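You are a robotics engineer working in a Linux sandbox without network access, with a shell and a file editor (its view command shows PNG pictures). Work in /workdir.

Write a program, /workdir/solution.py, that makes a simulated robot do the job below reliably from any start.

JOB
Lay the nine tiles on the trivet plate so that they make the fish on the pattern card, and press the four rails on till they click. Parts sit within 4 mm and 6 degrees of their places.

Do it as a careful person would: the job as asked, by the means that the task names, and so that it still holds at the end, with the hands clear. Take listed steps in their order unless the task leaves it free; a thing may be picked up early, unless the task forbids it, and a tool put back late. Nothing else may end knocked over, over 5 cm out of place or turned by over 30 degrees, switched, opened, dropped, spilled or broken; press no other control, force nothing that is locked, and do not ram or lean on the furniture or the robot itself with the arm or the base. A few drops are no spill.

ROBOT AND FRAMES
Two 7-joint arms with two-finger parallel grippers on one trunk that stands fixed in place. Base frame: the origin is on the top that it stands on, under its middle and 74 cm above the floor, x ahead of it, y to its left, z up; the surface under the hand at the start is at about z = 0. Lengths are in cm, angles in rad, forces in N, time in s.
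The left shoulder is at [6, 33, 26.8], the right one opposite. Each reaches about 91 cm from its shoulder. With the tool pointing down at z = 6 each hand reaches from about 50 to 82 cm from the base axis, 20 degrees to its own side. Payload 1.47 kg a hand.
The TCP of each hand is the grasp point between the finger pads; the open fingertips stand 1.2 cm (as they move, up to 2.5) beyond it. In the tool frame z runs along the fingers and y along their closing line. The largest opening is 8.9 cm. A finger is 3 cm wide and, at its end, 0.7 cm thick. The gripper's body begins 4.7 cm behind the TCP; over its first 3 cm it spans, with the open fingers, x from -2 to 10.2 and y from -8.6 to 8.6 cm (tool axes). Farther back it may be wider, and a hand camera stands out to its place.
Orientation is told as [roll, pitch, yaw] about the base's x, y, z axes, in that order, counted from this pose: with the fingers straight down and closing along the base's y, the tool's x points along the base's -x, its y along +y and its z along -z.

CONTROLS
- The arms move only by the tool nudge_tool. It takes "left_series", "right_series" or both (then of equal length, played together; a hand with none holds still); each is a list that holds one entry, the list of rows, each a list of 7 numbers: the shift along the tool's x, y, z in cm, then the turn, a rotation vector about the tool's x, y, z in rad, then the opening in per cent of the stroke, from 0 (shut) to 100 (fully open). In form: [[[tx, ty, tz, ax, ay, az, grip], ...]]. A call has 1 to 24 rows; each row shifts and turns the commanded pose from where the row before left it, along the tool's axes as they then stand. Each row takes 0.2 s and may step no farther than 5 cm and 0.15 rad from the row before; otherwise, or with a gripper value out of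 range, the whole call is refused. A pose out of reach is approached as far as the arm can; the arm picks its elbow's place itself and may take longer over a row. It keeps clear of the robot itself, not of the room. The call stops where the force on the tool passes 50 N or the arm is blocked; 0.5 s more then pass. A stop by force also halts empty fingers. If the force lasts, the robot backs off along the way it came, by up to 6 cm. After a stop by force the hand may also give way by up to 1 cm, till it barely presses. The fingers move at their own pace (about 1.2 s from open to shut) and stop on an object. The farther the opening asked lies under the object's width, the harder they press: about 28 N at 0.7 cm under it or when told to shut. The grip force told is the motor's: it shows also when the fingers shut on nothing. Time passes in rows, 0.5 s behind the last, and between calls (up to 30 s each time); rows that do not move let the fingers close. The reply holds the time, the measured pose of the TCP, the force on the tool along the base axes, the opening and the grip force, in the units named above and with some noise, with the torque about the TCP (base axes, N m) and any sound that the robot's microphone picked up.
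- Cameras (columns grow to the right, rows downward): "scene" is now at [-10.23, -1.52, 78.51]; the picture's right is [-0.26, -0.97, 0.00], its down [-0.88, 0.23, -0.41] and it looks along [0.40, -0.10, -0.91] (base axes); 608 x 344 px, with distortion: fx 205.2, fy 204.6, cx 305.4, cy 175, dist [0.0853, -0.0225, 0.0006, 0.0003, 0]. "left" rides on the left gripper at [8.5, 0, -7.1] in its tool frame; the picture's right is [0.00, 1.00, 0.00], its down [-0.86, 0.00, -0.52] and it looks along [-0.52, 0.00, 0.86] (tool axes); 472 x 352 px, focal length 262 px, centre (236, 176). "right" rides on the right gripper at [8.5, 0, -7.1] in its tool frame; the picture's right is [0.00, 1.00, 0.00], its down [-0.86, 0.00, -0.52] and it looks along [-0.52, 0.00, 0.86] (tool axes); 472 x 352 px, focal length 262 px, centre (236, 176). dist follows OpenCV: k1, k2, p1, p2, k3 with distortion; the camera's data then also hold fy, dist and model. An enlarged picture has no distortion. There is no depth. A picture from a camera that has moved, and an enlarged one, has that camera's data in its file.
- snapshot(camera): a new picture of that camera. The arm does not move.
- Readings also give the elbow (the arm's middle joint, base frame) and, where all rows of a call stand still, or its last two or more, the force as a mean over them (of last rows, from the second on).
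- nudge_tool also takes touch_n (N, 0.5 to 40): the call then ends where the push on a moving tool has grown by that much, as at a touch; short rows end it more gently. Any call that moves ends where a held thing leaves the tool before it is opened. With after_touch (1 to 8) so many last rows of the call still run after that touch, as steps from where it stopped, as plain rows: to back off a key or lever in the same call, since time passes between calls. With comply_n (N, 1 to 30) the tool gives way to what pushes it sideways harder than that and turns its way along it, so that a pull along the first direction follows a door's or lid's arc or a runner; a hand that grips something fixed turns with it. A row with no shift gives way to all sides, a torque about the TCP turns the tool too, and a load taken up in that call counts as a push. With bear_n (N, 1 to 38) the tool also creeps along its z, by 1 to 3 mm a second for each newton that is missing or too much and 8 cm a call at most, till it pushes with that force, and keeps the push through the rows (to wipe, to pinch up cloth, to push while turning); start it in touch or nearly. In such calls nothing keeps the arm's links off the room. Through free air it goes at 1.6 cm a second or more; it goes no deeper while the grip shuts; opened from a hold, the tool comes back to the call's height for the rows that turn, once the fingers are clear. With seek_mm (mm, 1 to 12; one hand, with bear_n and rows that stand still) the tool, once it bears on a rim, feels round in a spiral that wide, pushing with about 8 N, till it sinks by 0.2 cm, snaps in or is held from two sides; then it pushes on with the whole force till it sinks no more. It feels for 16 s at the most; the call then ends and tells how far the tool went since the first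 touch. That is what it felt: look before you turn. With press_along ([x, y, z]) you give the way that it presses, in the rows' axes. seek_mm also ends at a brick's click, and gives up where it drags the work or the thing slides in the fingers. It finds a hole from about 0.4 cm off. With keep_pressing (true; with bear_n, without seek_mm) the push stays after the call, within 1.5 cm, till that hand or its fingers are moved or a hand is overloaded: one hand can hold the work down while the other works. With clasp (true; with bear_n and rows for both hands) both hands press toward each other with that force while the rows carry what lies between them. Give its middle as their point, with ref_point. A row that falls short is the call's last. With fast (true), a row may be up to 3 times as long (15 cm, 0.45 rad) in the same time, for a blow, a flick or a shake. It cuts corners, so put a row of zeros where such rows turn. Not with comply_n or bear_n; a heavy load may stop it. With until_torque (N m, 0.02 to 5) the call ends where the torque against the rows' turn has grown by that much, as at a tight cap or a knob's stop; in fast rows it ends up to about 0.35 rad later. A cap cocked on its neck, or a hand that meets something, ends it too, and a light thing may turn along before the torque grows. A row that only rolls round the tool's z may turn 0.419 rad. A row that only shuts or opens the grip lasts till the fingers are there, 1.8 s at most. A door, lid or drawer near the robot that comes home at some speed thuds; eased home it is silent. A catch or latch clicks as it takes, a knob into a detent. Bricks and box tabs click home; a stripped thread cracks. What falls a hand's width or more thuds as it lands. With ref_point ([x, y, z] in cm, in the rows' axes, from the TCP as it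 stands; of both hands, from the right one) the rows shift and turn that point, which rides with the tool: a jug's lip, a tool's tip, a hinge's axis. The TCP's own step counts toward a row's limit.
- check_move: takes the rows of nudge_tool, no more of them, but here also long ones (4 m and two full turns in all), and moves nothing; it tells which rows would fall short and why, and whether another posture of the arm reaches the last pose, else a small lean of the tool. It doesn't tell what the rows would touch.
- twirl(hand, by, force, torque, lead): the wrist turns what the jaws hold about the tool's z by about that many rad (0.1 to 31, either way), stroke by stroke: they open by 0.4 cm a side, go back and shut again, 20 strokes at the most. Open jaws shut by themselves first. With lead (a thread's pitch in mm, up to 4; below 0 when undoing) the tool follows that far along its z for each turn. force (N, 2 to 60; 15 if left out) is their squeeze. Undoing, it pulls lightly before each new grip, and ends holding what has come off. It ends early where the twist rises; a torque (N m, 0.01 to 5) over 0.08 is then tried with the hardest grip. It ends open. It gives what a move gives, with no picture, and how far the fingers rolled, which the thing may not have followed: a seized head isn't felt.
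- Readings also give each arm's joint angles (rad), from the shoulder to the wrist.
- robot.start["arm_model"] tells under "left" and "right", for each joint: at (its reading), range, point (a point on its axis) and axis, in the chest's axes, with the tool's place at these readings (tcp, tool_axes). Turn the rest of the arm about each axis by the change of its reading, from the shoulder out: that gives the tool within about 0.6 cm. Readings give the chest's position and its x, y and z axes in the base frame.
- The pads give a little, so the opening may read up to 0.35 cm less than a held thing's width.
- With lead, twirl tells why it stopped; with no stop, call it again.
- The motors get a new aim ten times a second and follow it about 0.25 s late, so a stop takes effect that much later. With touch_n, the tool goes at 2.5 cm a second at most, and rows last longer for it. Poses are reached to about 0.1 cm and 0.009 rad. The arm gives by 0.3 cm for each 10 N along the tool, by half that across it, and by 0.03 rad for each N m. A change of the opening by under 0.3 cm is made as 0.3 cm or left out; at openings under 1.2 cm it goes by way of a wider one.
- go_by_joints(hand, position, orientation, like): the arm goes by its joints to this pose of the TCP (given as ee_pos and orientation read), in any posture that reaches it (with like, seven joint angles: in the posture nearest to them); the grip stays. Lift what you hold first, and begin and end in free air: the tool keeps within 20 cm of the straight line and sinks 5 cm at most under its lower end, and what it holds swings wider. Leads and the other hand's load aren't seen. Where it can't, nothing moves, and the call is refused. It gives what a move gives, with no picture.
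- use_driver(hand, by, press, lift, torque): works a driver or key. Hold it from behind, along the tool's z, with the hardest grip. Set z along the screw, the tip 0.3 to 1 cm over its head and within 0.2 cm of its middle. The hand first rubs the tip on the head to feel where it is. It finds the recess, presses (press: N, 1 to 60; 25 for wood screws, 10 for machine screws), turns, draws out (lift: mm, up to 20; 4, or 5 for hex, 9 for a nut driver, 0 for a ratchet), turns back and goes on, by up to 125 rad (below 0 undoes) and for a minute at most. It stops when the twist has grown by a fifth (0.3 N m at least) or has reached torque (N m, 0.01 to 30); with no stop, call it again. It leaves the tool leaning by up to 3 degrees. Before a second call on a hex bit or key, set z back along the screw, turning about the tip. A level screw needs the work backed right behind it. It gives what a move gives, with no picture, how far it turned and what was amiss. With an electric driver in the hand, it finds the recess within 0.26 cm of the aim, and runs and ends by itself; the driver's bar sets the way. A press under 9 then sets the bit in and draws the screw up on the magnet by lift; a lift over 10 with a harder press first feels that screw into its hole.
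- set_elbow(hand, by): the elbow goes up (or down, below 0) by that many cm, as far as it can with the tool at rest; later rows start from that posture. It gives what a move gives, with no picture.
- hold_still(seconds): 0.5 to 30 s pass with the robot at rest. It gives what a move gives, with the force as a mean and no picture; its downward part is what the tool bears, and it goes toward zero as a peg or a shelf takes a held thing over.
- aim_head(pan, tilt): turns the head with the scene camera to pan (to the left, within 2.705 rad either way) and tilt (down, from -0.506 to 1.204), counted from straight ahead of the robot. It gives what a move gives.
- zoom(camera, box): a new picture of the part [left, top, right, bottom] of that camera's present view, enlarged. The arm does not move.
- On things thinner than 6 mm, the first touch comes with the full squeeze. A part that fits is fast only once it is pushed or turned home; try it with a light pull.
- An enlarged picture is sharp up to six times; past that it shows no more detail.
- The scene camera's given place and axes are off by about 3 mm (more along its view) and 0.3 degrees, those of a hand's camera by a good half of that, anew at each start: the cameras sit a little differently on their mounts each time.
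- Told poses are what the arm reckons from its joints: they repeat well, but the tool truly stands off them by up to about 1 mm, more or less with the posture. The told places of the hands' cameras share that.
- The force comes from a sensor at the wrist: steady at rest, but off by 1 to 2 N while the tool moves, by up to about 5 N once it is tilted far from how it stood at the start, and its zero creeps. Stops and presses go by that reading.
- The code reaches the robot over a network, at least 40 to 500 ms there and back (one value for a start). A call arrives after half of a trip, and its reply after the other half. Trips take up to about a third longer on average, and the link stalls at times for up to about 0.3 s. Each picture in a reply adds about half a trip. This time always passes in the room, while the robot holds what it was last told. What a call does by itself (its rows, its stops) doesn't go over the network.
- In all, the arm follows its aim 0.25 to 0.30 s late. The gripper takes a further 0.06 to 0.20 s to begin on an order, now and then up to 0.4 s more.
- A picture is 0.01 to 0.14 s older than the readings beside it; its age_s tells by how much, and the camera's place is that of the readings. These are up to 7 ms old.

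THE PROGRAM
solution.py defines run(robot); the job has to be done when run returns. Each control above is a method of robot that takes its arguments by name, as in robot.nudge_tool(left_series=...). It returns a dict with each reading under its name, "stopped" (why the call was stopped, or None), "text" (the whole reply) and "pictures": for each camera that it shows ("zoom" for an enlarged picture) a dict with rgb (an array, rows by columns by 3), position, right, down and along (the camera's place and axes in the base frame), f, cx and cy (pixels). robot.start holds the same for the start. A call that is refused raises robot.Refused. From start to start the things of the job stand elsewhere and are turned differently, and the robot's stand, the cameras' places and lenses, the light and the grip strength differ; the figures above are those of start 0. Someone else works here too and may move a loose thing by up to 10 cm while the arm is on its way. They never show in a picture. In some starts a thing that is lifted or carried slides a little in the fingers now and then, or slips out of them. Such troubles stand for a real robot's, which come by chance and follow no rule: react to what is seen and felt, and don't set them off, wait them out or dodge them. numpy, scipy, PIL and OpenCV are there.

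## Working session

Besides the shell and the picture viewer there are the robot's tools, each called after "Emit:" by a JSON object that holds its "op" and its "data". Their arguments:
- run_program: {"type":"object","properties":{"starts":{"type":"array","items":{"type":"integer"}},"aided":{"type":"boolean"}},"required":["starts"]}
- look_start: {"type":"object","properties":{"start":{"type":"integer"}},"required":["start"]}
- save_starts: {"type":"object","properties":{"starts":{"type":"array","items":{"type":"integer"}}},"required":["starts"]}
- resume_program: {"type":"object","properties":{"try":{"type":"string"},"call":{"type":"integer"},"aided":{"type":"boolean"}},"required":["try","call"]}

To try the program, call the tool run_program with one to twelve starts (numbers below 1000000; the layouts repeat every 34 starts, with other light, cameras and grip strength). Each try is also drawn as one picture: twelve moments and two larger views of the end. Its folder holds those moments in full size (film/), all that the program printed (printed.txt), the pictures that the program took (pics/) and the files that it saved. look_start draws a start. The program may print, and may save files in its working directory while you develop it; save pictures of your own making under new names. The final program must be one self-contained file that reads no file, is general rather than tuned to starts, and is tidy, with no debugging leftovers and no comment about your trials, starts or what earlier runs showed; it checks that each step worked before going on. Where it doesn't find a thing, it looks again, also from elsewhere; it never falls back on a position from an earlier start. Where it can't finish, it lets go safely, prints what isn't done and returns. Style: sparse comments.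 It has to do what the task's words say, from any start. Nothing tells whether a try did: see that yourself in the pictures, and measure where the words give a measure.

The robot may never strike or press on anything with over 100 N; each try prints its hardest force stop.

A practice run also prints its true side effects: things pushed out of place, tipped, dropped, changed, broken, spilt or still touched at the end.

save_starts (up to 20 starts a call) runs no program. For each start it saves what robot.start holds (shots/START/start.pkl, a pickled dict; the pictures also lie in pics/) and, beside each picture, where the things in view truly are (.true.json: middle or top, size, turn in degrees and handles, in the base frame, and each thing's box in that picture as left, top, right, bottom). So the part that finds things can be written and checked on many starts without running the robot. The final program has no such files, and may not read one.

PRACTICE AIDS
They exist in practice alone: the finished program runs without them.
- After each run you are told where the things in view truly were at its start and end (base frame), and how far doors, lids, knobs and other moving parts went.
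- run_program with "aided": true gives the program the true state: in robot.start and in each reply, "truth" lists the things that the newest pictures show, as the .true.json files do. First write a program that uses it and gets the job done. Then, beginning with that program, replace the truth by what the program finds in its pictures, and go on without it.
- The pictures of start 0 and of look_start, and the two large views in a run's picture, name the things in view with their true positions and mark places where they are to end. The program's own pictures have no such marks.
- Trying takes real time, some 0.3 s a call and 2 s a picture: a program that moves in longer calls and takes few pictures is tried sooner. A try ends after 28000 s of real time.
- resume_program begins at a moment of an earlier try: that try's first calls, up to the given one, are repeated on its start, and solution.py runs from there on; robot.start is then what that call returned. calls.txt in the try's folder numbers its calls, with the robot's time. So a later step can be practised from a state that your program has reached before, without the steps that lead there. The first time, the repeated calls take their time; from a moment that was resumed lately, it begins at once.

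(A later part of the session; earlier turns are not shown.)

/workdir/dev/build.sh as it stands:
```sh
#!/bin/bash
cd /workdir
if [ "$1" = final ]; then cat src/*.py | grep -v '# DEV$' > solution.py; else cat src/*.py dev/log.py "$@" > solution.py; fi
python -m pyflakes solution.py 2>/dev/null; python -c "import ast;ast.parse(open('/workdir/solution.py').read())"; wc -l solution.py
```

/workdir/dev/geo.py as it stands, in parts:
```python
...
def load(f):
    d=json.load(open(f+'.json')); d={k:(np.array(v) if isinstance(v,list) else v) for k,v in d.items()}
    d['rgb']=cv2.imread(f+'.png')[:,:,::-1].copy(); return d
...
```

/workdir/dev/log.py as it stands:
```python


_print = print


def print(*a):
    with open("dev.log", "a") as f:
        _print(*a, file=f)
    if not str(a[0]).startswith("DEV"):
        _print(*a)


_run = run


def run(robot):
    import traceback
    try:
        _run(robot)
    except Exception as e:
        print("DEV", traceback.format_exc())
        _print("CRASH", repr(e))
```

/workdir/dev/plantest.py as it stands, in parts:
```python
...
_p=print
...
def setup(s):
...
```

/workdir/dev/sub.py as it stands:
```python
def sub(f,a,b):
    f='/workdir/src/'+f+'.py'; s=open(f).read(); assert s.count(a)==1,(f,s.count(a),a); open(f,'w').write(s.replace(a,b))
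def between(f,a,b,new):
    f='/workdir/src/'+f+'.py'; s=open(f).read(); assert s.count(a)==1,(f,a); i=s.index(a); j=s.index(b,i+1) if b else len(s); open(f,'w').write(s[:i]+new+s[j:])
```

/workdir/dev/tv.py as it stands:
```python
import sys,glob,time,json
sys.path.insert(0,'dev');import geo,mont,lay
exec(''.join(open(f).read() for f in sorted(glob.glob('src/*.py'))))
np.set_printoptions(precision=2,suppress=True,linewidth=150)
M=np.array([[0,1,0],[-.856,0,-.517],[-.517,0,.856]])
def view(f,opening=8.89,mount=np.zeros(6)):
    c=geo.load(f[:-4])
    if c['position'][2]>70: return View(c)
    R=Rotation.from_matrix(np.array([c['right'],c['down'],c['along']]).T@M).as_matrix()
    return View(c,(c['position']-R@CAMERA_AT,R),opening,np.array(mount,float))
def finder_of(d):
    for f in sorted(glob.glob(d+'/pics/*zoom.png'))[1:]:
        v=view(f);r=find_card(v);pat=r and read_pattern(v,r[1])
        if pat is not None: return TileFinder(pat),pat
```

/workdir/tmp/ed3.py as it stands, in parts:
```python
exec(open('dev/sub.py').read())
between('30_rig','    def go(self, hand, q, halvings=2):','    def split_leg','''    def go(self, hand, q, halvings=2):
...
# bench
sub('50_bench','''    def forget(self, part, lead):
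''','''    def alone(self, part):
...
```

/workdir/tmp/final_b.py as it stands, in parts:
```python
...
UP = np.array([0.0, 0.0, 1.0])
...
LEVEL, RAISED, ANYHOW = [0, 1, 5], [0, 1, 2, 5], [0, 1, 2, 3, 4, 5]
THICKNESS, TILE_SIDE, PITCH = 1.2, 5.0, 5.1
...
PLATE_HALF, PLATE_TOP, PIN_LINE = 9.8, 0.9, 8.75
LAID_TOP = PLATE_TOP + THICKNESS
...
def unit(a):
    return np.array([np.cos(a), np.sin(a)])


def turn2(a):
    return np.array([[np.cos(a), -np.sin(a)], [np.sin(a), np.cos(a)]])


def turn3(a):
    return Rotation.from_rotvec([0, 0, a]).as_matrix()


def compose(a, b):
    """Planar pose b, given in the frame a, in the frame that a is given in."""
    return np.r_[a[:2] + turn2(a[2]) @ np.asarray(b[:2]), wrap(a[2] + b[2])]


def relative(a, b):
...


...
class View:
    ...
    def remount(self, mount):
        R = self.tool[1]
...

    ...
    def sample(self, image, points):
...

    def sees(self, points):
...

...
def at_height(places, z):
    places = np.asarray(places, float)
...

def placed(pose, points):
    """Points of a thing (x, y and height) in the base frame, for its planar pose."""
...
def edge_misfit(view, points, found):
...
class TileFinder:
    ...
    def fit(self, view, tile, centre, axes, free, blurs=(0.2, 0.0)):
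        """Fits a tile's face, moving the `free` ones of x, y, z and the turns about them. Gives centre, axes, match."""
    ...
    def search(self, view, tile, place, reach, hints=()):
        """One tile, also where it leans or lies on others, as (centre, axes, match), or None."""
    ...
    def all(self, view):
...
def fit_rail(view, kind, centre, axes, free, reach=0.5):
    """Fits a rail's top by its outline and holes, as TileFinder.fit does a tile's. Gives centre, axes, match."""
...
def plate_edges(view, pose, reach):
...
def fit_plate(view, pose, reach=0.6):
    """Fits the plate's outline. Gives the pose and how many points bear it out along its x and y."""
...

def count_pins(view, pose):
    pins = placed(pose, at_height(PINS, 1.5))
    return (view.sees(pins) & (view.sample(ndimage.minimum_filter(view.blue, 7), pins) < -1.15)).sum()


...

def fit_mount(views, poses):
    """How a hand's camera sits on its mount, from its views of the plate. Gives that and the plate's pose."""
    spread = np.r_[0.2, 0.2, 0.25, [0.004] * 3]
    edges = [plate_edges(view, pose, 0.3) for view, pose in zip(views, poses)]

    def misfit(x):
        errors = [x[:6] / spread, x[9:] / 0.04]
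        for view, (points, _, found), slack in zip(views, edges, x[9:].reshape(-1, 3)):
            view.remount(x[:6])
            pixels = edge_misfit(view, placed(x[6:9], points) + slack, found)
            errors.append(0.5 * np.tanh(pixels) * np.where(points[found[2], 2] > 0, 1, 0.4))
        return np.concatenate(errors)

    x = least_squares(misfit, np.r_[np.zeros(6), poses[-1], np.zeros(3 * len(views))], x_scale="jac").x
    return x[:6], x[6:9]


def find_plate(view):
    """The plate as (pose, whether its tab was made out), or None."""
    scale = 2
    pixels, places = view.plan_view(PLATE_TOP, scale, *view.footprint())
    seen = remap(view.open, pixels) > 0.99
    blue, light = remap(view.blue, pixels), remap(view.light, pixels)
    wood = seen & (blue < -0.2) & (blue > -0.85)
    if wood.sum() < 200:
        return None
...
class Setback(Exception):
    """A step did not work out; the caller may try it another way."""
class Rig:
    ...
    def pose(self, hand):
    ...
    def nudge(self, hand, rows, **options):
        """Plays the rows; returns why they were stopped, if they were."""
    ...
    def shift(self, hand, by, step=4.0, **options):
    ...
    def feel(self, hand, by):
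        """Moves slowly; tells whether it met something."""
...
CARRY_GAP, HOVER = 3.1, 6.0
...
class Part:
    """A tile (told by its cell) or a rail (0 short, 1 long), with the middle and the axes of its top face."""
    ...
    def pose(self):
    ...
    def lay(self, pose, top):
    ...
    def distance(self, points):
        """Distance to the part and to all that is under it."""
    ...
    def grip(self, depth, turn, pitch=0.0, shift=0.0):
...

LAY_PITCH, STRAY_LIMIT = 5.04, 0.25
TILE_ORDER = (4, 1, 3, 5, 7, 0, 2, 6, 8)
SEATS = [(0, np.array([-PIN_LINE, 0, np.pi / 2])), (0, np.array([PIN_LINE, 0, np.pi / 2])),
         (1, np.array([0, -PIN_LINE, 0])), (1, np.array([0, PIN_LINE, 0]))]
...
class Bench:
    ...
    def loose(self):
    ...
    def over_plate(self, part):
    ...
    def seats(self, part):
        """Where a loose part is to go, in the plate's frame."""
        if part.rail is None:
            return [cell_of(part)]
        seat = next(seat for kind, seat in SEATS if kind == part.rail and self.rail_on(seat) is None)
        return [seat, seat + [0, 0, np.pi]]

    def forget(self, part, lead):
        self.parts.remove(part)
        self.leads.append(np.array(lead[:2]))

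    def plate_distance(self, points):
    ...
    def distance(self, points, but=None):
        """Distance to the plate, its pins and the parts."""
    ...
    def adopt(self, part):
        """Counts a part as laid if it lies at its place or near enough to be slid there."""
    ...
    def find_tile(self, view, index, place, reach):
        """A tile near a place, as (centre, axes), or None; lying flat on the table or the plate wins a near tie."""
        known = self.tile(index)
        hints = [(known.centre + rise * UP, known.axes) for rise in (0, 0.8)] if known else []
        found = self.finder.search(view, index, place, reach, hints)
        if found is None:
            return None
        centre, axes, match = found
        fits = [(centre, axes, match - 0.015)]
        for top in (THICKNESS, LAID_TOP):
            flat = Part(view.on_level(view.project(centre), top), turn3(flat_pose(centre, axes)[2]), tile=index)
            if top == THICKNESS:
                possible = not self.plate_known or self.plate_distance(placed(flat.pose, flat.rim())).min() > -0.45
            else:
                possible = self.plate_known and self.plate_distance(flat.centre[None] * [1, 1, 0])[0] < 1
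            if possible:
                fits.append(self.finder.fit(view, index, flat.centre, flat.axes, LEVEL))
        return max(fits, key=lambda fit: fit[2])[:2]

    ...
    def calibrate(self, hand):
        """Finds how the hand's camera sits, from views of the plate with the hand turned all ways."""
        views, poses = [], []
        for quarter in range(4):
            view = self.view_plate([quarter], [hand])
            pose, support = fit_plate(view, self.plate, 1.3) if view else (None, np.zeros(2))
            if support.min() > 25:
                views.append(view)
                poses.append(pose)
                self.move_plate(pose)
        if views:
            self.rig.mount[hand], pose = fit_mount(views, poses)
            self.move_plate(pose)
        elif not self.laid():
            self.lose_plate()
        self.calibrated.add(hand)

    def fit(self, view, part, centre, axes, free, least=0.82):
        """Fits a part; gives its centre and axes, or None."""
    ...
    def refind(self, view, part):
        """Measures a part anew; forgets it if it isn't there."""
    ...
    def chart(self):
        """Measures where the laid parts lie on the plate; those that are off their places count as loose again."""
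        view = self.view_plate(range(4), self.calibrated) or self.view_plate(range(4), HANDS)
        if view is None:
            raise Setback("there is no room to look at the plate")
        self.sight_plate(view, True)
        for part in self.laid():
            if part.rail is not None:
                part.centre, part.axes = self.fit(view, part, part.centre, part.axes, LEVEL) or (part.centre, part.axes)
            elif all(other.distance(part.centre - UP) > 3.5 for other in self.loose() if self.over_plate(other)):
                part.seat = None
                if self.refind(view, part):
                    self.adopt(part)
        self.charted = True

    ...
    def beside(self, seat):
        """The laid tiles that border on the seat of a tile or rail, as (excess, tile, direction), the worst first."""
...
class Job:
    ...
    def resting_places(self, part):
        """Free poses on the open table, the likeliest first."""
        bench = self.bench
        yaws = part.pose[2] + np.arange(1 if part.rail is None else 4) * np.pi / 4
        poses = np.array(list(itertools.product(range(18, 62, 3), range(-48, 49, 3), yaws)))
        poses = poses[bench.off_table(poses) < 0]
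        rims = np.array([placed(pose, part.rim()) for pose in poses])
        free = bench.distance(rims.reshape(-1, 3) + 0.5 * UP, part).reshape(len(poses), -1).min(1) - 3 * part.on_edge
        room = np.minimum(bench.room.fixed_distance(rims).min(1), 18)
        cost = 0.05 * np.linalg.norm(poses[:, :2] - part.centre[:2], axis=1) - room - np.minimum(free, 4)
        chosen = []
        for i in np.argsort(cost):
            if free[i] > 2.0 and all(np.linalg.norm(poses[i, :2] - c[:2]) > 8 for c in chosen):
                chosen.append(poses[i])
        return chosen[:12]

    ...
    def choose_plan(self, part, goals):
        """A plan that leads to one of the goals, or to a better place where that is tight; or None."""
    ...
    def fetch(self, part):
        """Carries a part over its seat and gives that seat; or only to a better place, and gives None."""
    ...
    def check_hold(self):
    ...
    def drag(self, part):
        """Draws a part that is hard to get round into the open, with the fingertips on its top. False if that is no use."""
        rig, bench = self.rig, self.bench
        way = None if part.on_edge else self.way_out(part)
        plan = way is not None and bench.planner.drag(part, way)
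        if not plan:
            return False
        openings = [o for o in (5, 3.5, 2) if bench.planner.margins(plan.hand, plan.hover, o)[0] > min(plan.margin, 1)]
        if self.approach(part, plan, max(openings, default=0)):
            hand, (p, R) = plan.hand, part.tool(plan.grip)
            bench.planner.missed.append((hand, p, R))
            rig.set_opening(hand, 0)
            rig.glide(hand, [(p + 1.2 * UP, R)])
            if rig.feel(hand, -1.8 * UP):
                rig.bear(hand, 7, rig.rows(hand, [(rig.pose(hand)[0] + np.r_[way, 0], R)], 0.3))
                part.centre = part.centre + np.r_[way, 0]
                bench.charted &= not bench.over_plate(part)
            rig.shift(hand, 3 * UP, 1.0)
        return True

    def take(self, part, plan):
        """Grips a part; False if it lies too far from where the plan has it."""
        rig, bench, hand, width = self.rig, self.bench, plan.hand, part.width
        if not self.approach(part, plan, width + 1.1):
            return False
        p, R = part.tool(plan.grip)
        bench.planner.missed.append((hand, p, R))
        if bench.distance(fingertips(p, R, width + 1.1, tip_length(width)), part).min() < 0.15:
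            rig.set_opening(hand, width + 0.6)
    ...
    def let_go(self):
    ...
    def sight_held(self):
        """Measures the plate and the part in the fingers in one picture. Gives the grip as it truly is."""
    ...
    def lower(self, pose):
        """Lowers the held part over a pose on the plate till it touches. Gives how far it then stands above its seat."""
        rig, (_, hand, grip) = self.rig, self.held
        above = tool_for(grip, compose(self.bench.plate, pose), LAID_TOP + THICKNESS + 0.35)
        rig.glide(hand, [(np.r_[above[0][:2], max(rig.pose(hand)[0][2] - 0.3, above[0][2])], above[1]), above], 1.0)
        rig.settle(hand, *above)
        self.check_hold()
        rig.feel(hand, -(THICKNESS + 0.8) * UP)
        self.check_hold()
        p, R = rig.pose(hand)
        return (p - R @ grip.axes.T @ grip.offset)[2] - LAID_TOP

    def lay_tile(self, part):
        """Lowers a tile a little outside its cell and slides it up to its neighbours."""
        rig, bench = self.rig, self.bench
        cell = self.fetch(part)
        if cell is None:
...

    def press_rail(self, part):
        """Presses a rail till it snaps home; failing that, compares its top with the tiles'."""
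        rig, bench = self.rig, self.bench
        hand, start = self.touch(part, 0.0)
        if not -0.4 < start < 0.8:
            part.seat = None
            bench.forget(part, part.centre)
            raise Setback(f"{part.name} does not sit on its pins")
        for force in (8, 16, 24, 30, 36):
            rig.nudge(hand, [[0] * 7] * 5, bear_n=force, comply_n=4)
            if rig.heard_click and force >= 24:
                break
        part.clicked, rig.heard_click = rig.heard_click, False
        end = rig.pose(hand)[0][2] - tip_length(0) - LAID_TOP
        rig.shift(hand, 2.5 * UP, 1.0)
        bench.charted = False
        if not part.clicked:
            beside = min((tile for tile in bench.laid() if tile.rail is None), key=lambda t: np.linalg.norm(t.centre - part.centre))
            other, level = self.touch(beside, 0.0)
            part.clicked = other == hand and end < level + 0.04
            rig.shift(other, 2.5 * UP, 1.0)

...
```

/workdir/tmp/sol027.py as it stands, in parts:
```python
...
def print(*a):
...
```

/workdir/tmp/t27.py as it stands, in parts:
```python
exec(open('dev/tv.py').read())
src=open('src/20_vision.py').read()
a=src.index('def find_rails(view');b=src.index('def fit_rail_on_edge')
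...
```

```bash
cd /workdir && cp -r src tmp/src_b && cat > tmp/e1.py <<'E'
exec(open('dev/sub.py').read())
between('20_vision','def fit_mount(','def find_plate(','''def fit_mount(views, poses):
    """How a hand's camera sits on its mount, from its views of the plate. Gives that and the plate's pose."""
    spread = np.r_[0.2, 0.2, 0.25, [0.004] * 3]

    def misfit(x, edges, scatter):
        errors = [x[:6] / spread, x[9:] / 0.04]
        for view, (points, _, found), slack in zip(views, edges, x[9:].reshape(-1, 3)):
            view.remount(x[:6])
            pixels = edge_misfit(view, placed(x[6:9], points) + slack, found)
            errors.append(0.5 * scatter * np.tanh(pixels / scatter) * np.where(points[found[2], 2] > 0, 1, 0.4))
        return np.concatenate(errors)

    x = np.r_[np.zeros(6), poses[-1], np.zeros(3 * len(views))]
    for reach, scatter in ((1.0, 12), (0.5, 3), (0.3, 1)):
        edges = [plate_edges(view, pose, reach) for view, pose in zip(views, poses)]
        x = least_squares(misfit, x, x_scale="jac", args=(edges, scatter)).x
        poses = [x[6:9]] * len(views)
    return x[:6], x[6:9]


''')
E
python tmp/e1.py; cat > dev/mounttest.py <<'E'
import os
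os.environ['OMP_NUM_THREADS']=os.environ['OPENBLAS_NUM_THREADS']='1'
exec(open('dev/tv.py').read())
import re,multiprocessing as mp
jobs=[]
for d in sorted(glob.glob('runs/02[4-9]*')+glob.glob('runs/03*')):
    if not os.path.exists(d+'/dev.log'): continue
    for h,n,m,p in re.findall(r'DEV mount (\w+) (\d) \[(.*?)\] \[(.*?)\]',open(d+'/dev.log').read(),re.S):
        jobs.append((d,h,int(n),np.array(m.split(),float),np.array(p.split(),float)))
def one(j):
    d,h,n,m,p=j;fs=[]
    for f in sorted(glob.glob(f'{d}/pics/*_{h}.json'))[1:]:
        c=json.load(open(f))
        if abs(c['along'][2]+.855)<.01 and min(abs(c['position'][2]-z) for z in (24.1,30.1))<.3 and abs(np.linalg.norm(c['position'][:2]-p[:2])-11.5)<1.2: fs.append(f[:-5]+'.png')
        if len(fs)==n: break
    if len(fs)<n or not n: return None
    rng=np.random.default_rng(abs(hash(d+h))%1000);out=[];ref=None
    for k in range(4):
        want=m if k==0 else np.r_[rng.uniform(-.5,.5,2),rng.choice([-1,1])*rng.uniform(.4,.75),rng.uniform(-.008,.008,3)]
        views=[];poses=[];pose=p+np.r_[rng.normal(0,.2,2),0]
        for f in fs:
            v=view(f,mount=m-want);v.told=(v.position,v.axes)
            q,s=fit_plate(v,pose,1.3)
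            if s.min()>SUP: views.append(v);poses.append(q);pose=q
        if not views: out.append((0,9,9));continue
        mm,pp=fit_mount(views,poses)
        out.append((len(views),np.abs(mm-want)[:3].max().round(2),np.abs(pp-p)[:2].max().round(2)))
    return d,h,n,out
SUP=int(sys.argv[1]) if sys.argv[1:] else 25
with mp.Pool(os.cpu_count()) as P: R=[r for r in P.map(one,jobs) if r]
print(len(R),'sets')
for d,h,n,o in R:
    if max(max(x[1],x[2]) for x in o)>0.12: print(d,h,n,[tuple(map(float,x)) for x in o])
print(np.percentile([x[1] for r in R for x in r[3]],[50,90,99]))
E
nproc; time python dev/mounttest.py
```

```text
2
115 sets
runs/024_start44 left 4 [(4.0, 0.0, 0.0), (4.0, 0.1, 0.0), (4.0, 0.02, 0.0), (3.0, 0.13, 0.0)]
runs/024_start46 left 4 [(4.0, 0.0, 0.0), (4.0, 0.04, 0.0), (4.0, 0.1, 0.0), (4.0, 0.14, 0.0)]
runs/024_start46 right 4 [(4.0, 0.0, 0.0), (4.0, 0.21, 0.0), (4.0, 0.19, 0.0), (3.0, 0.08, 0.01)]
runs/024_start48 right 4 [(4.0, 0.0, 0.0), (4.0, 0.07, 0.0), (2.0, 0.18, 0.01), (4.0, 0.09, 0.0)]
runs/024_start50 right 4 [(4.0, 0.0, 0.0), (4.0, 0.14, 0.0), (4.0, 0.09, 0.0), (3.0, 0.18, 0.01)]
runs/024_start50 left 3 [(2.0, 0.01, 0.02), (3.0, 0.26, 0.01), (3.0, 0.09, 0.01), (1.0, 0.22, 0.34)]
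runs/024_start52 left 4 [(4.0, 0.0, 0.0), (4.0, 0.13, 0.0), (4.0, 0.02, 0.0), (4.0, 0.08, 0.0)]
runs/024_start52 right 4 [(4.0, 0.0, 0.0), (2.0, 0.12, 0.01), (4.0, 0.13, 0.0), (1.0, 0.47, 0.42)]
runs/024_start53 right 2 [(1.0, 0.19, 0.27), (2.0, 0.07, 0.02), (2.0, 0.04, 0.01), (2.0, 0.15, 0.02)]
runs/024_start55 right 4 [(4.0, 0.0, 0.0), (4.0, 0.07, 0.0), (3.0, 0.22, 0.01), (3.0, 0.15, 0.01)]
runs/024_start55 left 2 [(1.0, 0.11, 0.07), (1.0, 0.32, 0.26), (1.0, 0.22, 0.47), (2.0, 0.14, 0.04)]
runs/024_start66 left 2 [(1.0, 0.08, 0.12), (2.0, 0.15, 0.01), (2.0, 0.22, 0.01), (2.0, 0.09, 0.01)]
runs/025_start42 right 4 [(4.0, 0.0, 0.0), (4.0, 0.08, 0.0), (3.0, 0.06, 0.0), (4.0, 0.15, 0.0)]
runs/025_start47 left 4 [(4.0, 0.0, 0.0), (4.0, 0.11, 0.0), (4.0, 0.07, 0.0), (4.0, 0.15, 0.0)]
runs/025_start47 right 3 [(2.0, 0.01, 0.01), (3.0, 0.13, 0.01), (1.0, 0.41, 0.3), (3.0, 0.05, 0.0)]
runs/025_start53 right 2 [(1.0, 0.18, 0.26), (2.0, 0.14, 0.03), (2.0, 0.03, 0.04), (1.0, 0.19, 0.2)]
runs/025_start53 left 4 [(4.0, 0.0, 0.0), (4.0, 0.07, 0.0), (4.0, 0.13, 0.0), (4.0, 0.11, 0.0)]
runs/025_start56 right 2 [(1.0, 0.24, 0.23), (2.0, 0.23, 0.05), (2.0, 0.09, 0.06), (1.0, 0.3, 0.18)]
runs/025_start57 left 3 [(2.0, 0.02, 0.01), (3.0, 0.05, 0.0), (3.0, 0.2, 0.0), (3.0, 0.14, 0.0)]
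runs/025_start57 right 4 [(4.0, 0.0, 0.0), (3.0, 0.13, 0.01), (3.0, 0.11, 0.01), (4.0, 0.03, 0.0)]
runs/025_start59 right 4 [(4.0, 0.0, 0.0), (4.0, 0.13, 0.0), (4.0, 0.12, 0.0), (4.0, 0.06, 0.0)]
runs/025_start59 left 4 [(4.0, 0.0, 0.0), (4.0, 0.01, 0.0), (4.0, 0.16, 0.0), (3.0, 0.11, 0.0)]
runs/025_start60 left 4 [(4.0, 0.0, 0.0), (2.0, 0.19, 0.01), (3.0, 0.1, 0.01), (2.0, 0.14, 0.02)]
runs/025_start60 right 3 [(2.0, 0.04, 0.01), (3.0, 0.13, 0.02), (3.0, 0.1, 0.02), (1.0, 0.25, 0.04)]
runs/025_start62 left 4 [(4.0, 0.0, 0.0), (3.0, 0.09, 0.01), (4.0, 0.13, 0.0), (2.0, 0.15, 0.01)]
runs/025_start67 right 4 [(4.0, 0.0, 0.0), (4.0, 0.05, 0.0), (4.0, 0.08, 0.0), (2.0, 0.17, 0.02)]
runs/027_start100 left 4 [(4.0, 0.0, 0.0), (3.0, 0.07, 0.01), (3.0, 0.15, 0.01), (3.0, 0.1, 0.01)]
runs/027_start68 left 4 [(4.0, 0.0, 0.0), (3.0, 0.02, 0.0), (4.0, 0.11, 0.0), (2.0, 0.17, 0.01)]
runs/027_start69 left 4 [(4.0, 0.0, 0.0), (4.0, 0.02, 0.0), (4.0, 0.06, 0.0), (3.0, 0.18, 0.0)]
runs/027_start69 right 2 [(1.0, 0.1, 0.15), (2.0, 0.06, 0.02), (1.0, 0.47, 0.48), (2.0, 0.08, 0.02)]
runs/027_start71 right 3 [(2.0, 0.01, 0.03), (3.0, 0.03, 0.02), (3.0, 0.06, 0.01), (3.0, 0.2, 0.02)]
runs/027_start72 right 4 [(4.0, 0.0, 0.0), (3.0, 0.11, 0.02), (3.0, 0.15, 0.01), (4.0, 0.03, 0.0)]
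runs/027_start78 right 2 [(1.0, 0.16, 0.21), (2.0, 0.09, 0.01), (2.0, 0.02, 0.01), (2.0, 0.18, 0.0)]
runs/027_start78 left 4 [(4.0, 0.0, 0.0), (3.0, 0.06, 0.01), (4.0, 0.22, 0.0), (4.0, 0.07, 0.0)]
runs/027_start82 left 2 [(1.0, 0.12, 0.1), (2.0, 0.13, 0.01), (2.0, 0.09, 0.04), (2.0, 0.11, 0.01)]
runs/027_start82 right 4 [(4.0, 0.0, 0.0), (4.0, 0.09, 0.0), (2.0, 0.06, 0.01), (4.0, 0.14, 0.0)]
runs/027_start93 right 4 [(4.0, 0.0, 0.0), (4.0, 0.15, 0.0), (4.0, 0.14, 0.0), (4.0, 0.05, 0.0)]
runs/027_start93 left 4 [(4.0, 0.0, 0.0), (3.0, 0.14, 0.0), (4.0, 0.13, 0.0), (4.0, 0.09, 0.0)]
runs/027_start95 left 4 [(4.0, 0.0, 0.0), (4.0, 0.13, 0.01), (4.0, 0.11, 0.0), (4.0, 0.18, 0.0)]
runs/028_start75 right 4 [(4.0, 0.0, 0.0), (3.0, 0.01, 0.01), (4.0, 0.15, 0.0), (3.0, 0.12, 0.01)]
runs/028_start80 left 4 [(4.0, 0.02, 0.01), (4.0, 0.05, 0.01), (4.0, 0.1, 0.01), (2.0, 0.25, 0.36)]
runs/028_start81 left 4 [(4.0, 0.02, 0.0), (3.0, 0.11, 0.01), (2.0, 0.2, 0.0), (4.0, 0.12, 0.0)]
runs/028_start81 right 3 [(2.0, 0.01, 0.02), (3.0, 0.15, 0.01), (3.0, 0.03, 0.01), (2.0, 0.13, 0.01)]
runs/028_start83 left 4 [(4.0, 0.0, 0.0), (4.0, 0.1, 0.0), (3.0, 0.03, 0.01), (4.0, 0.14, 0.01)]
runs/028_start83 right 4 [(4.0, 0.0, 0.0), (3.0, 0.18, 0.01), (4.0, 0.1, 0.0), (3.0, 0.2, 0.01)]
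runs/029_start74 left 2 [(1.0, 0.2, 0.3), (2.0, 0.24, 0.08), (1.0, 0.29, 0.39), (2.0, 0.14, 0.08)]
runs/029_start74 right 4 [(4.0, 0.0, 0.0), (4.0, 0.21, 0.0), (4.0, 0.05, 0.0), (4.0, 0.12, 0.0)]
runs/029_start76 left 3 [(1.0, 0.16, 0.19), (3.0, 0.07, 0.02), (3.0, 0.18, 0.03), (2.0, 0.07, 0.04)]
runs/029_start76 right 3 [(2.0, 0.02, 0.01), (2.0, 0.08, 0.03), (3.0, 0.14, 0.02), (3.0, 0.01, 0.02)]
runs/032_start102 left 3 [(2.0, 0.02, 0.01), (3.0, 0.07, 0.01), (2.0, 0.18, 0.02), (1.0, 0.48, 0.63)]
runs/032_start103 left 4 [(4.0, 0.0, 0.0), (4.0, 0.15, 0.0), (4.0, 0.16, 0.0), (4.0, 0.09, 0.0)]
runs/032_start103 right 4 [(4.0, 0.0, 0.0), (3.0, 0.13, 0.02), (4.0, 0.04, 0.0), (3.0, 0.09, 0.02)]
runs/032_start104 right 4 [(4.0, 0.0, 0.0), (4.0, 0.06, 0.0), (3.0, 0.15, 0.0), (3.0, 0.05, 0.0)]
runs/032_start104 left 3 [(2.0, 0.01, 0.01), (2.0, 0.06, 0.01), (1.0, 0.47, 0.42), (3.0, 0.13, 0.0)]
runs/032_start107 right 4 [(4.0, 0.0, 0.0), (3.0, 0.13, 0.01), (4.0, 0.08, 0.0), (2.0, 0.08, 0.01)]
runs/032_start108 left 3 [(2.0, 0.07, 0.01), (1.0, 0.4, 0.44), (3.0, 0.12, 0.03), (1.0, 0.41, 0.56)]
runs/032_start108 right 4 [(4.0, 0.0, 0.0), (2.0, 0.24, 0.02), (4.0, 0.11, 0.0), (4.0, 0.02, 0.0)]
runs/032_start85 left 3 [(2.0, 0.01, 0.01), (3.0, 0.24, 0.01), (1.0, 0.46, 0.85), (3.0, 0.05, 0.02)]
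runs/032_start85 right 4 [(4.0, 0.0, 0.0), (4.0, 0.02, 0.0), (4.0, 0.16, 0.0), (3.0, 0.08, 0.01)]
runs/032_start86 left 2 [(0.0, 9.0, 9.0), (2.0, 0.19, 0.02), (2.0, 0.15, 0.01), (1.0, 0.28, 0.54)]
runs/032_start92 right 4 [(4.0, 0.0, 0.0), (4.0, 0.2, 0.0), (4.0, 0.04, 0.0), (4.0, 0.11, 0.0)]
runs/033_start104 right 4 [(4.0, 0.0, 0.0), (4.0, 0.06, 0.0), (2.0, 0.08, 0.03), (4.0, 0.17, 0.0)]
runs/033_start104 left 3 [(2.0, 0.02, 0.01), (3.0, 0.13, 0.01), (3.0, 0.05, 0.01), (3.0, 0.12, 0.01)]
runs/033_start108 left 3 [(2.0, 0.07, 0.0), (3.0, 0.16, 0.03), (2.0, 0.2, 0.02), (3.0, 0.09, 0.02)]
runs/033_start84 right 4 [(4.0, 0.0, 0.0), (4.0, 0.09, 0.0), (4.0, 0.15, 0.0), (4.0, 0.05, 0.0)]
runs/033_start84 left 4 [(4.0, 0.0, 0.0), (3.0, 0.13, 0.02), (3.0, 0.06, 0.01), (4.0, 0.02, 0.0)]
runs/033_start86 left 3 [(2.0, 0.0, 0.01), (1.0, 0.38, 0.18), (3.0, 0.07, 0.01), (1.0, 0.3, 0.42)]
runs/033_start86 right 4 [(4.0, 0.0, 0.0), (3.0, 0.07, 0.0), (2.0, 0.17, 0.01), (4.0, 0.1, 0.0)]
runs/033_start92 left 4 [(4.0, 0.0, 0.0), (4.0, 0.16, 0.0), (3.0, 0.07, 0.01), (4.0, 0.07, 0.0)]
runs/033_start92 right 4 [(4.0, 0.0, 0.0), (4.0, 0.05, 0.0), (4.0, 0.14, 0.0), (4.0, 0.11, 0.0)]
runs/036_start112 right 4 [(4.0, 0.48, 0.21), (4.0, 0.54, 0.21), (4.0, 0.48, 0.21), (4.0, 0.49, 0.21)]
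[0.08 0.18 0.48]
real	0m39.095s
user	1m13.845s
sys	0m2.132s
```

```bash
cd /workdir && python - <<'E'
import glob,re,collections,numpy as np
acc=[];rej=[];tries=[]
for f in sorted(glob.glob('runs/02[3-9]*/dev.log')+glob.glob('runs/03*/dev.log')):
    L=open(f).read().split('\n');last=None
    for l in L:
        w=l.split()
        if l.startswith('DEV lowered') and len(w)==6:
            h=float(w[2]);last=h
            (rej if h>=1 else acc).append(h)
            if h<1: tries.append((w[4],w[5]))
        if l.startswith('DEV press 8') and last is not None:
            if float(w[3])>0.25 or float(w[3])<0: print(f,last,l)
            last=None
        if 'tile level' in l or 'does not sit on' in l or 'does not go' in l: print(f,l)
print(len(acc),len(rej));print(np.histogram(acc,np.arange(.4,1.05,.05)));print(np.histogram(rej,np.arange(1,1.5,.025)));print(collections.Counter(tries))
E
```

```text
runs/023_start44/dev.log DEV SETBACK a short rail does not go onto its pins 1026.7 
runs/023_start44/dev.log DEV SETBACK a short rail does not go onto its pins 1107.0 
runs/023_start44/dev.log DEV SETBACK a short rail does not go onto its pins 1183.5 
runs/023_start44/dev.log DEV SETBACK a short rail does not go onto its pins 1259.9 
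runs/023_start44/dev.log DEV SETBACK a short rail does not go onto its pins 1333.3 
runs/023_start44/dev.log DEV SETBACK a short rail does not go onto its pins 1409.6 
runs/023_start44/dev.log DEV SETBACK a short rail does not go onto its pins 1488.3 
runs/023_start44/dev.log DEV SETBACK a short rail does not go onto its pins 1566.6 
runs/023_start44/dev.log DEV SETBACK a short rail does not go onto its pins 1641.4 
runs/023_start44/dev.log DEV SETBACK a short rail does not go onto its pins 1720.2 
runs/023_start44/dev.log DEV SETBACK a short rail does not go onto its pins 1799.2 
runs/023_start44/dev.log DEV SETBACK a short rail does not go onto its pins 1880.0 
runs/024_start46/dev.log DEV SETBACK a long rail does not go onto its pins 820.8 
runs/024_start55/dev.log DEV SETBACK a short rail does not go onto its pins 719.4 
runs/027_start72/dev.log DEV tile level -0.02 0.0
runs/027_start77/dev.log Setback: a long rail does not go onto its pins.
runs/027_start77/dev.log DEV SETBACK a long rail does not go onto its pins 680.5 
runs/033_start84/dev.log Setback: a long rail does not go onto its pins.
runs/033_start84/dev.log DEV SETBACK a long rail does not go onto its pins 744.0 
252 208
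(array([ 0,  0,  0,  9, 27, 46, 64, 46, 13,  6, 14, 27]), array([0.4 , 0.45, 0.5 , 0.55, 0.6 , 0.65, 0.7 , 0.75, 0.8 , 0.85, 0.9 ,
       0.95, 1.  ]))
(array([22, 16, 14,  9,  7, 12, 11, 22, 47, 21, 14,  2,  2,  0,  2,  1,  3,
        1,  2]), array([1.   , 1.025, 1.05 , 1.075, 1.1  , 1.125, 1.15 , 1.175, 1.2  ,
       1.225, 1.25 , 1.275, 1.3  , 1.325, 1.35 , 1.375, 1.4  , 1.425,
       1.45 , 1.475]))
Counter({('0', '0'): 197, ('0.07', '0'): 24, ('-0.07', '0'): 12, ('0.03', '0.1'): 4, ('0.11', '0'): 4, ('0.06', '0'): 3, ('0.05', '0'): 3, ('0.03', '-0.1'): 2, ('0.13', '0'): 2, ('-0.06', '0'): 1})
```

```bash
cd /workdir && cat > tmp/e2.py <<'E'
exec(open('dev/sub.py').read())
sub('20_vision','''def count_pins(view, pose):''','''def shows_plate(view, pose):
    """Whether the plate's edges lie near that pose, both along and across it."""
    _, normals, found = plate_edges(view, pose, 0.6)
    return np.abs(normals[found[2], :2]).sum(0).min() > 30


def shows_bare(view, pose):
    """Whether the plate's dark face shows on a line where a rail's top should be."""
    line = placed(pose, at_height(np.linspace((-7, 0), (7, 0), 29), LAID_TOP))
    return (view.sees(line) & (view.sample(view.blue, line) > -0.35)).sum() > 8


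def count_pins(view, pose):''')
sub('50_bench','''            pose, support = fit_plate(view, self.plate, 1.3) if view else (None, np.zeros(2))
            if support.min() > 25:
''','''            pose = view and fit_plate(view, self.plate, 1.3)[0]
            if view and shows_plate(view, pose):
''')
sub('50_bench','''        fits = [(centre, axes, match - 0.015)]
''','''        fits = [(centre, axes, match - 0.015 if centre[2] > THICKNESS else 0)]
''')
sub('50_bench','''            if part.rail is not None:
                part.centre, part.axes = self.fit(view, part, part.centre, part.axes, LEVEL) or (part.centre, part.axes)
            elif all(other.distance(part.centre - UP) > 3.5 for other in self.loose() if self.over_plate(other)):
                part.seat = None
                if self.refind(view, part):
                    self.adopt(part)
''','''            if part.rail is not None and not shows_bare(view, compose(self.plate, part.seat * [0.94, 0.94, 1])):
                part.centre, part.axes = self.fit(view, part, part.centre, part.axes, LEVEL) or (part.centre, part.axes)
            elif part.rail is not None or all(other.distance(part.centre - UP) > 3.5 for other in filter(self.over_plate, self.loose())):
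                print("DEV BARE", part.name, part.seat) if part.rail is not None else 0  # DEV
                part.seat, part.clicked = None, False
                if self.refind(view, part):
                    self.adopt(part)
''')
E
python tmp/e2.py; sed -i 's/if s.min()>SUP:/if shows_plate(v,q):/; s/for x in o)>0.12/for x in o)>0.3 or max(x[2] for x in o)>0.08/' dev/mounttest.py; python dev/mounttest.py
```

```text
115 sets
runs/027_start95 right 3 [(3.0, 0.01, 0.0), (1.0, 0.49, 0.64), (3.0, 0.12, 0.01), (3.0, 0.11, 0.01)]
runs/029_start74 left 2 [(2.0, 0.13, 0.08), (2.0, 0.17, 0.08), (2.0, 0.29, 0.1), (2.0, 0.11, 0.09)]
runs/036_start112 right 4 [(4.0, 0.48, 0.21), (4.0, 0.49, 0.21), (4.0, 0.46, 0.21), (4.0, 0.49, 0.21)]
[0.07 0.15 0.36]
```

```bash
cd /workdir && cat > dev/baretest.py <<'E'
import os
os.environ['OMP_NUM_THREADS']=os.environ['OPENBLAS_NUM_THREADS']='1'
exec(open('dev/tv.py').read())
import re,multiprocessing as mp
def one(d):
    ms={h:(np.array(m.split(),float),np.array(p.split(),float)) for h,n,m,p in re.findall(r'DEV mount (\w+) (\d) \[(.*?)\] \[(.*?)\]',open(d+'/dev.log').read(),re.S)}
    out=[]
    for h,(m,p) in ms.items():
        for f in sorted(glob.glob(f'{d}/pics/*_{h}.json'))[1:]:
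            c=json.load(open(f))
            if abs(c['along'][2]+.855)<.01 and min(abs(c['position'][2]-z) for z in (24.1,30.1))<.3 and abs(np.linalg.norm(c['position'][:2]-p[:2])-11.5)<.6:
                v=view(f[:-5]+'.png',mount=m)
                for k,(kind,seat) in enumerate(SEATS):
                    pose=compose(p,seat*[.94,.94,1])
                    line = placed(pose, at_height(np.linspace((-7, 0), (7, 0), 29), LAID_TOP))
                    b=v.sample(v.blue,line);s=v.sees(line)
                    n=(s&(b>-.35)).sum()
                    q=compose(p,seat)
                    match=fit_rail(v,kind,np.r_[q[:2],LAID_TOP],turn3(q[2]),LEVEL)[2] if n<20 else 0
                    out.append((f,k,int(n),int(s.sum()),float(np.median(b)),float(np.percentile(b,70)),match))
    return out
ds=[d for d in sorted(glob.glob('runs/02[5-7]*')+glob.glob('runs/029*')+glob.glob('runs/03*')) if os.path.exists(d+'/dev.log')]
with mp.Pool(2) as P: R=sum(P.map(one,ds),[])
print(len(R),np.bincount([r[2] for r in R]),np.bincount([r[3] for r in R]))
on=[r for r in R if r[2]<=8];print('on: p70 blue',np.percentile([r[5] for r in on],[0,50,99,100]),'match',np.percentile([r[6] for r in on],[0,1,5,25,50]))
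off=[r for r in R if r[2]>8];print('off: median blue',np.percentile([r[4] for r in off],[0,1,50,100]))
for r in R:
    if 2<r[2]<20: print(r)
E
time python dev/baretest.py | tail -40
```

```text
4780 [ 850    2    0    0    1    0    0    0    0    2    0    0    1    0    0    0    0    0    0    0    0    0    1    1    8  311  795 1153  368
 1287] [   0    0    0    0    0    0    0    0    0    0    0    0    0    0    0    0    0    0    0    0    0    0    1    0    0    0    0    0    4
 4775]
on: p70 blue [-0.92 -0.61 -0.37 -0.36] match [0.31 0.44 0.5  0.66 0.78]
off: median blue [-0.44 -0.19 -0.01  0.19]
('runs/029_start76/pics/477_left.json', 1, 9, 29, -0.4376773238182068, -0.3548804223537445, np.float64(0.84375))
('runs/029_start76/pics/488_left.json', 1, 9, 29, -0.4237631857395172, -0.34664595127105713, np.float64(0.78125))
('runs/029_start76/pics/488_left.json', 2, 4, 29, -0.4225747287273407, -0.3691832721233368, np.float64(0.59375))
('runs/036_start112/pics/042_right.json', 3, 12, 29, -0.3544452488422394, -0.30778488516807556, 0.0)
real	0m11.154s
user	0m17.078s
sys	0m0.978s
```

```bash
cd /workdir && cat > tmp/e3.py <<'E'
exec(open('dev/sub.py').read())
sub('20_vision','(view.sample(view.blue, line) > -0.35)).sum() > 8','(view.sample(view.blue, line) > -0.27)).sum() > 8')
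between('50_bench','            if part.rail is not None and not shows_bare','                part.seat, part.clicked','''            if part.rail is None:
                measure = all(other.distance(part.centre - UP) > 3.5 for other in self.loose() if self.over_plate(other))
            else:
                fit = self.fit(view, part, part.centre, part.axes, LEVEL)
                part.centre, part.axes = fit or (part.centre, part.axes)
                measure = not fit and shows_bare(view, compose(self.plate, part.seat * [0.94, 0.94, 1]))
                print("DEV BARE", part.name, part.seat) if measure else 0  # DEV
            if measure:
''')
E
python tmp/e3.py; sed -i 's/ if n<20 else 0//; s/b>-.35/b>-.27/' dev/baretest.py; echo "print('off match',np.percentile([r[6] for r in off],[50,90,99,99.9,100]))" >> dev/baretest.py;  python dev/baretest.py | tail
cat > tmp/t111.py <<'E'
src=open('dev/plantest.py').read().split("if __name__")[0]
exec(src)
job=setup(111);b=job.bench;b.parts=[]
for k,(kind,seat) in enumerate(SEATS):
    q=compose(b.plate,seat);p=Part(np.r_[q[:2],LAID_TOP],turn3(q[2]),rail=kind);p.seat=seat;b.parts.append(p)
m=[float(x) for x in __import__('re').search(r'mount right \d \[(.*?)\]',open('runs/036_start111/dev.log').read(),16).group(1).split()]
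for n in (469,489,509,528):
    v=view(f'runs/034_start111/pics/{n}_right.png',mount=m)
    q=compose(b.plate,SEATS[3][1]);part=Part(np.r_[q[:2],LAID_TOP],turn3(q[2]),rail=1);b.parts=b.parts[:3]+[part]
    _p(n,[shows_bare(v,compose(b.plate,s*[.94,.94,1])) for _,s in SEATS],b.fit(v,part,part.centre,part.axes,LEVEL))
    r=b.refind(v,part);_p(r,part.on_edge,part.centre,relative(b.plate,part.pose),part.axes[2])
    if r:
        plan=job.choose_plan(part,[compose(b.plate,s) for s in b.seats(part)]);_p(plan and (plan.hand,plan.cost,plan.margin,plan.goal,plan.grip.offset))
E
python tmp/t111.py
```

```text
('runs/029_start79/pics/089_right.json', 0, 17, 29, -0.2674224078655243, -0.26534271240234375, 0.0)
('runs/029_start79/pics/089_right.json', 3, 14, 29, -0.27331677079200745, -0.2398451864719391, 0.0)
('runs/029_start79/pics/091_right.json', 0, 19, 29, -0.22674115002155304, -0.12642818689346313, 0.0)
('runs/029_start79/pics/091_right.json', 3, 10, 29, -0.2946189343929291, -0.25623926520347595, 0.0)
('runs/029_start79/pics/156_right.json', 3, 11, 28, -0.29155248403549194, -0.2557433247566223, 0.0)
('runs/029_start79/pics/168_right.json', 3, 11, 28, -0.29233086109161377, -0.2586010992527008, 0.0)
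('runs/036_start112/pics/042_right.json', 3, 8, 29, -0.3544452488422394, -0.30778488516807556, 0.0)
('runs/036_start112/pics/045_right.json', 0, 7, 29, -0.28992143273353577, -0.2753022611141205, 0.0)
('runs/036_start112/pics/314_right.json', 0, 7, 29, -0.2924930155277252, -0.2837410569190979, 0.0)
off match [0.   0.19 0.41 0.47 0.53]
469 [np.False_, np.False_, np.False_, np.True_] None
False False [ 47.05 -10.92   2.1 ] [ 0.    8.75 -0.  ] [-0.  0.  1.]
489 [np.False_, np.False_, np.False_, np.True_] None
False False [ 47.05 -10.92   2.1 ] [ 0.    8.75 -0.  ] [-0.  0.  1.]
509 [np.False_, np.False_, np.False_, np.True_] None
True True [48.74 -9.59  3.  ] [-0.05 10.9   0.  ] [0. 0. 1.]
('right', np.float64(1.003126781168624), np.float64(3.2029543734030597), array([ 45.  , -39.  ,  -0.14]), array([0.  , 0.  , 1.59]))
528 [np.False_, np.False_, np.False_, np.True_] None
True True [48.88 -9.42  3.  ] [-0.09 11.11 -0.  ] [0. 0. 1.]
('right', np.float64(1.378302539918257), np.float64(3.0159744390175494), array([ 45.  , -39.  ,  -0.14]), array([0.  , 0.  , 1.59]))
```

```bash
cd /workdir && python - <<'E'
s=open('dev/baretest.py').read()
s=s.replace("b=v.sample(v.blue,line);","ring=placed(p,at_height(15*unit(np.linspace(0,2*np.pi,60)).T,0));b=v.sample(v.blue,line)-np.median(v.sample(v.blue,ring[v.sees(ring)]));").replace("b>-.27","b>0.03").replace("match=fit_rail(v,kind,np.r_[q[:2],LAID_TOP],turn3(q[2]),LEVEL)[2]","match=0")
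open('dev/baretest.py','w').write(s)
E
python dev/baretest.py | tail -30
```

```text
4780 [ 855    0    0    0    0    0    0    1    0    1    0    1    3    0    1    0    0    0    0    1    0    0    2    2    9  285  871 1206  353
 1189] [   0    0    0    0    0    0    0    0    0    0    0    0    0    0    0    0    0    0    0    0    0    0    1    0    0    0    0    0    4
 4775]
on: p70 blue [-0.44 -0.23 -0.12  0.03] match [0. 0. 0. 0. 0.]
off: median blue [0.   0.3  0.36 0.42]
('runs/029_start79/pics/084_right.json', 3, 12, 29, 0.02525666356086731, 0.047574467957019806, 0)
('runs/029_start79/pics/087_right.json', 3, 14, 29, 0.018219828605651855, 0.06925369799137115, 0)
('runs/029_start79/pics/089_right.json', 0, 7, 29, 0.025119394063949585, 0.02719907835125923, 0)
('runs/029_start79/pics/089_right.json', 3, 11, 29, 0.01922503113746643, 0.05269661545753479, 0)
('runs/029_start79/pics/091_right.json', 0, 19, 29, 0.0709141343832016, 0.1712270975112915, 0)
('runs/029_start79/pics/091_right.json', 3, 9, 29, 0.0030363500118255615, 0.041416019201278687, 0)
('runs/029_start79/pics/156_right.json', 3, 12, 28, 0.01702702045440674, 0.05283617600798607, 0)
('runs/029_start79/pics/168_right.json', 3, 12, 28, 0.01844203472137451, 0.052171796560287476, 0)
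off match [0. 0. 0. 0. 0.]
```

```bash
cd /workdir && cat > tmp/e4.py <<'E'
exec(open('dev/sub.py').read())
between('20_vision','def shows_bare(','def count_pins','''def shows_bare(view, plate, seat):
    """Whether the plate's face, which is greyer than the table, shows where a rail's top should be."""
    line = placed(compose(plate, seat * [0.94, 0.94, 1]), at_height(np.linspace((-7, 0), (7, 0), 29), LAID_TOP))
    table = placed(plate, at_height(15 * unit(np.linspace(0, 2 * np.pi, 60)).T, 0))
    line, table = (view.sample(view.blue, points[view.sees(points)]) for points in (line, table))
    return (line > np.median(table) + 0.06).sum() > 8


''')
between('50_bench','''            if part.rail is None:
                measure''','            if measure:','''            if part.rail is None:
                measure = all(other.distance(part.centre - UP) > 3.5 for other in self.loose() if self.over_plate(other))
            else:
                part.centre, part.axes = self.fit(view, part, part.centre, part.axes, LEVEL) or (part.centre, part.axes)
                measure = shows_bare(view, self.plate, part.seat)
                print("DEV BARE", part.name, part.seat) if measure else 0  # DEV
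''')
sub('60_job','''        rig.feel(hand, -(THICKNESS + 0.8) * UP)
        self.check_hold()
        p, R = rig.pose(hand)
        return (p - R @ grip.axes.T @ grip.offset)[2] - LAID_TOP
''','''        rig.feel(hand, -(THICKNESS + 0.8) * UP)
        return self.held_height()

    def held_height(self):
        self.check_hold()
        _, hand, grip = self.held
        p, R = self.rig.pose(hand)
        return (p - R @ grip.axes.T @ grip.offset)[2] - LAID_TOP
''')
between('60_job','''        bench = self.bench
        seat = self.fetch(part)''','    def press_rail','''        rig, bench = self.rig, self.bench
        seat = self.fetch(part)
        if seat is None:
            return
        hand, outward = self.held[1], seat[:2] / PIN_LINE
        bias = np.clip(bench.beside(seat)[0][0], (0.06, 0.1)[part.rail], 0.1)
        bench.charted = False
        for out, along in ((0, 0), (0.07, 0), (-0.07, 0), (0.13, 0), (0.03, 0.1), (0.03, -0.1)):
            self.sight_held()
            rig.heard_click = False
            height = self.lower(seat + np.r_[(bias + out) * outward + along * unit(seat[2]), 0])
            print("DEV lowered", round(height, 2), round(bias, 2), out, along, rig.state[hand + "_contact_force"])  # DEV
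            if ON_PINS < height < THICKNESS - 0.07:
                was = rig.pose(hand)[0]  # DEV
                rig.nudge(hand, [[0, 0, 0, 0, 0, 0, rig.grip[hand]]] * 8, bear_n=8, comply_n=1.5)
                height = self.held_height()
                print("DEV eased", round(height, 2), "out/along", (10 * (rig.pose(hand)[0] - was)[:2] @ turn2(bench.plate[2]) @ np.array([outward, unit(seat[2])]).T).round(1), rig.state[hand + "_contact_force"], rig.reply["stopped"])  # DEV
            if height < ON_PINS:
                self.let_go()
                part.lay(compose(bench.plate, seat), LAID_TOP)
                part.seat = seat
                return
            rig.shift(hand, (CARRY_GAP - PLATE_TOP - height) * UP, 1.0)
        raise Setback(f"{part.name} does not go onto its pins")

''')
sub('50_bench','LAY_PITCH, STRAY_LIMIT = 5.04, 0.25','LAY_PITCH, STRAY_LIMIT, ON_PINS = 5.04, 0.25, 0.88')
E
python tmp/e4.py; dev/build.sh; sed -i 's/shows_bare(v,compose(b.plate,s\*\[.94,.94,1\]))/shows_bare(v,b.plate,s)/' tmp/t111.py; python tmp/t111.py | head -3
```

```text
2166 solution.py
469 [np.False_, np.False_, np.False_, np.True_] None
False False [ 47.05 -10.92   2.1 ] [ 0.    8.75 -0.  ] [-0.  0.  1.]
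489 [np.False_, np.False_, np.False_, np.True_] None
```

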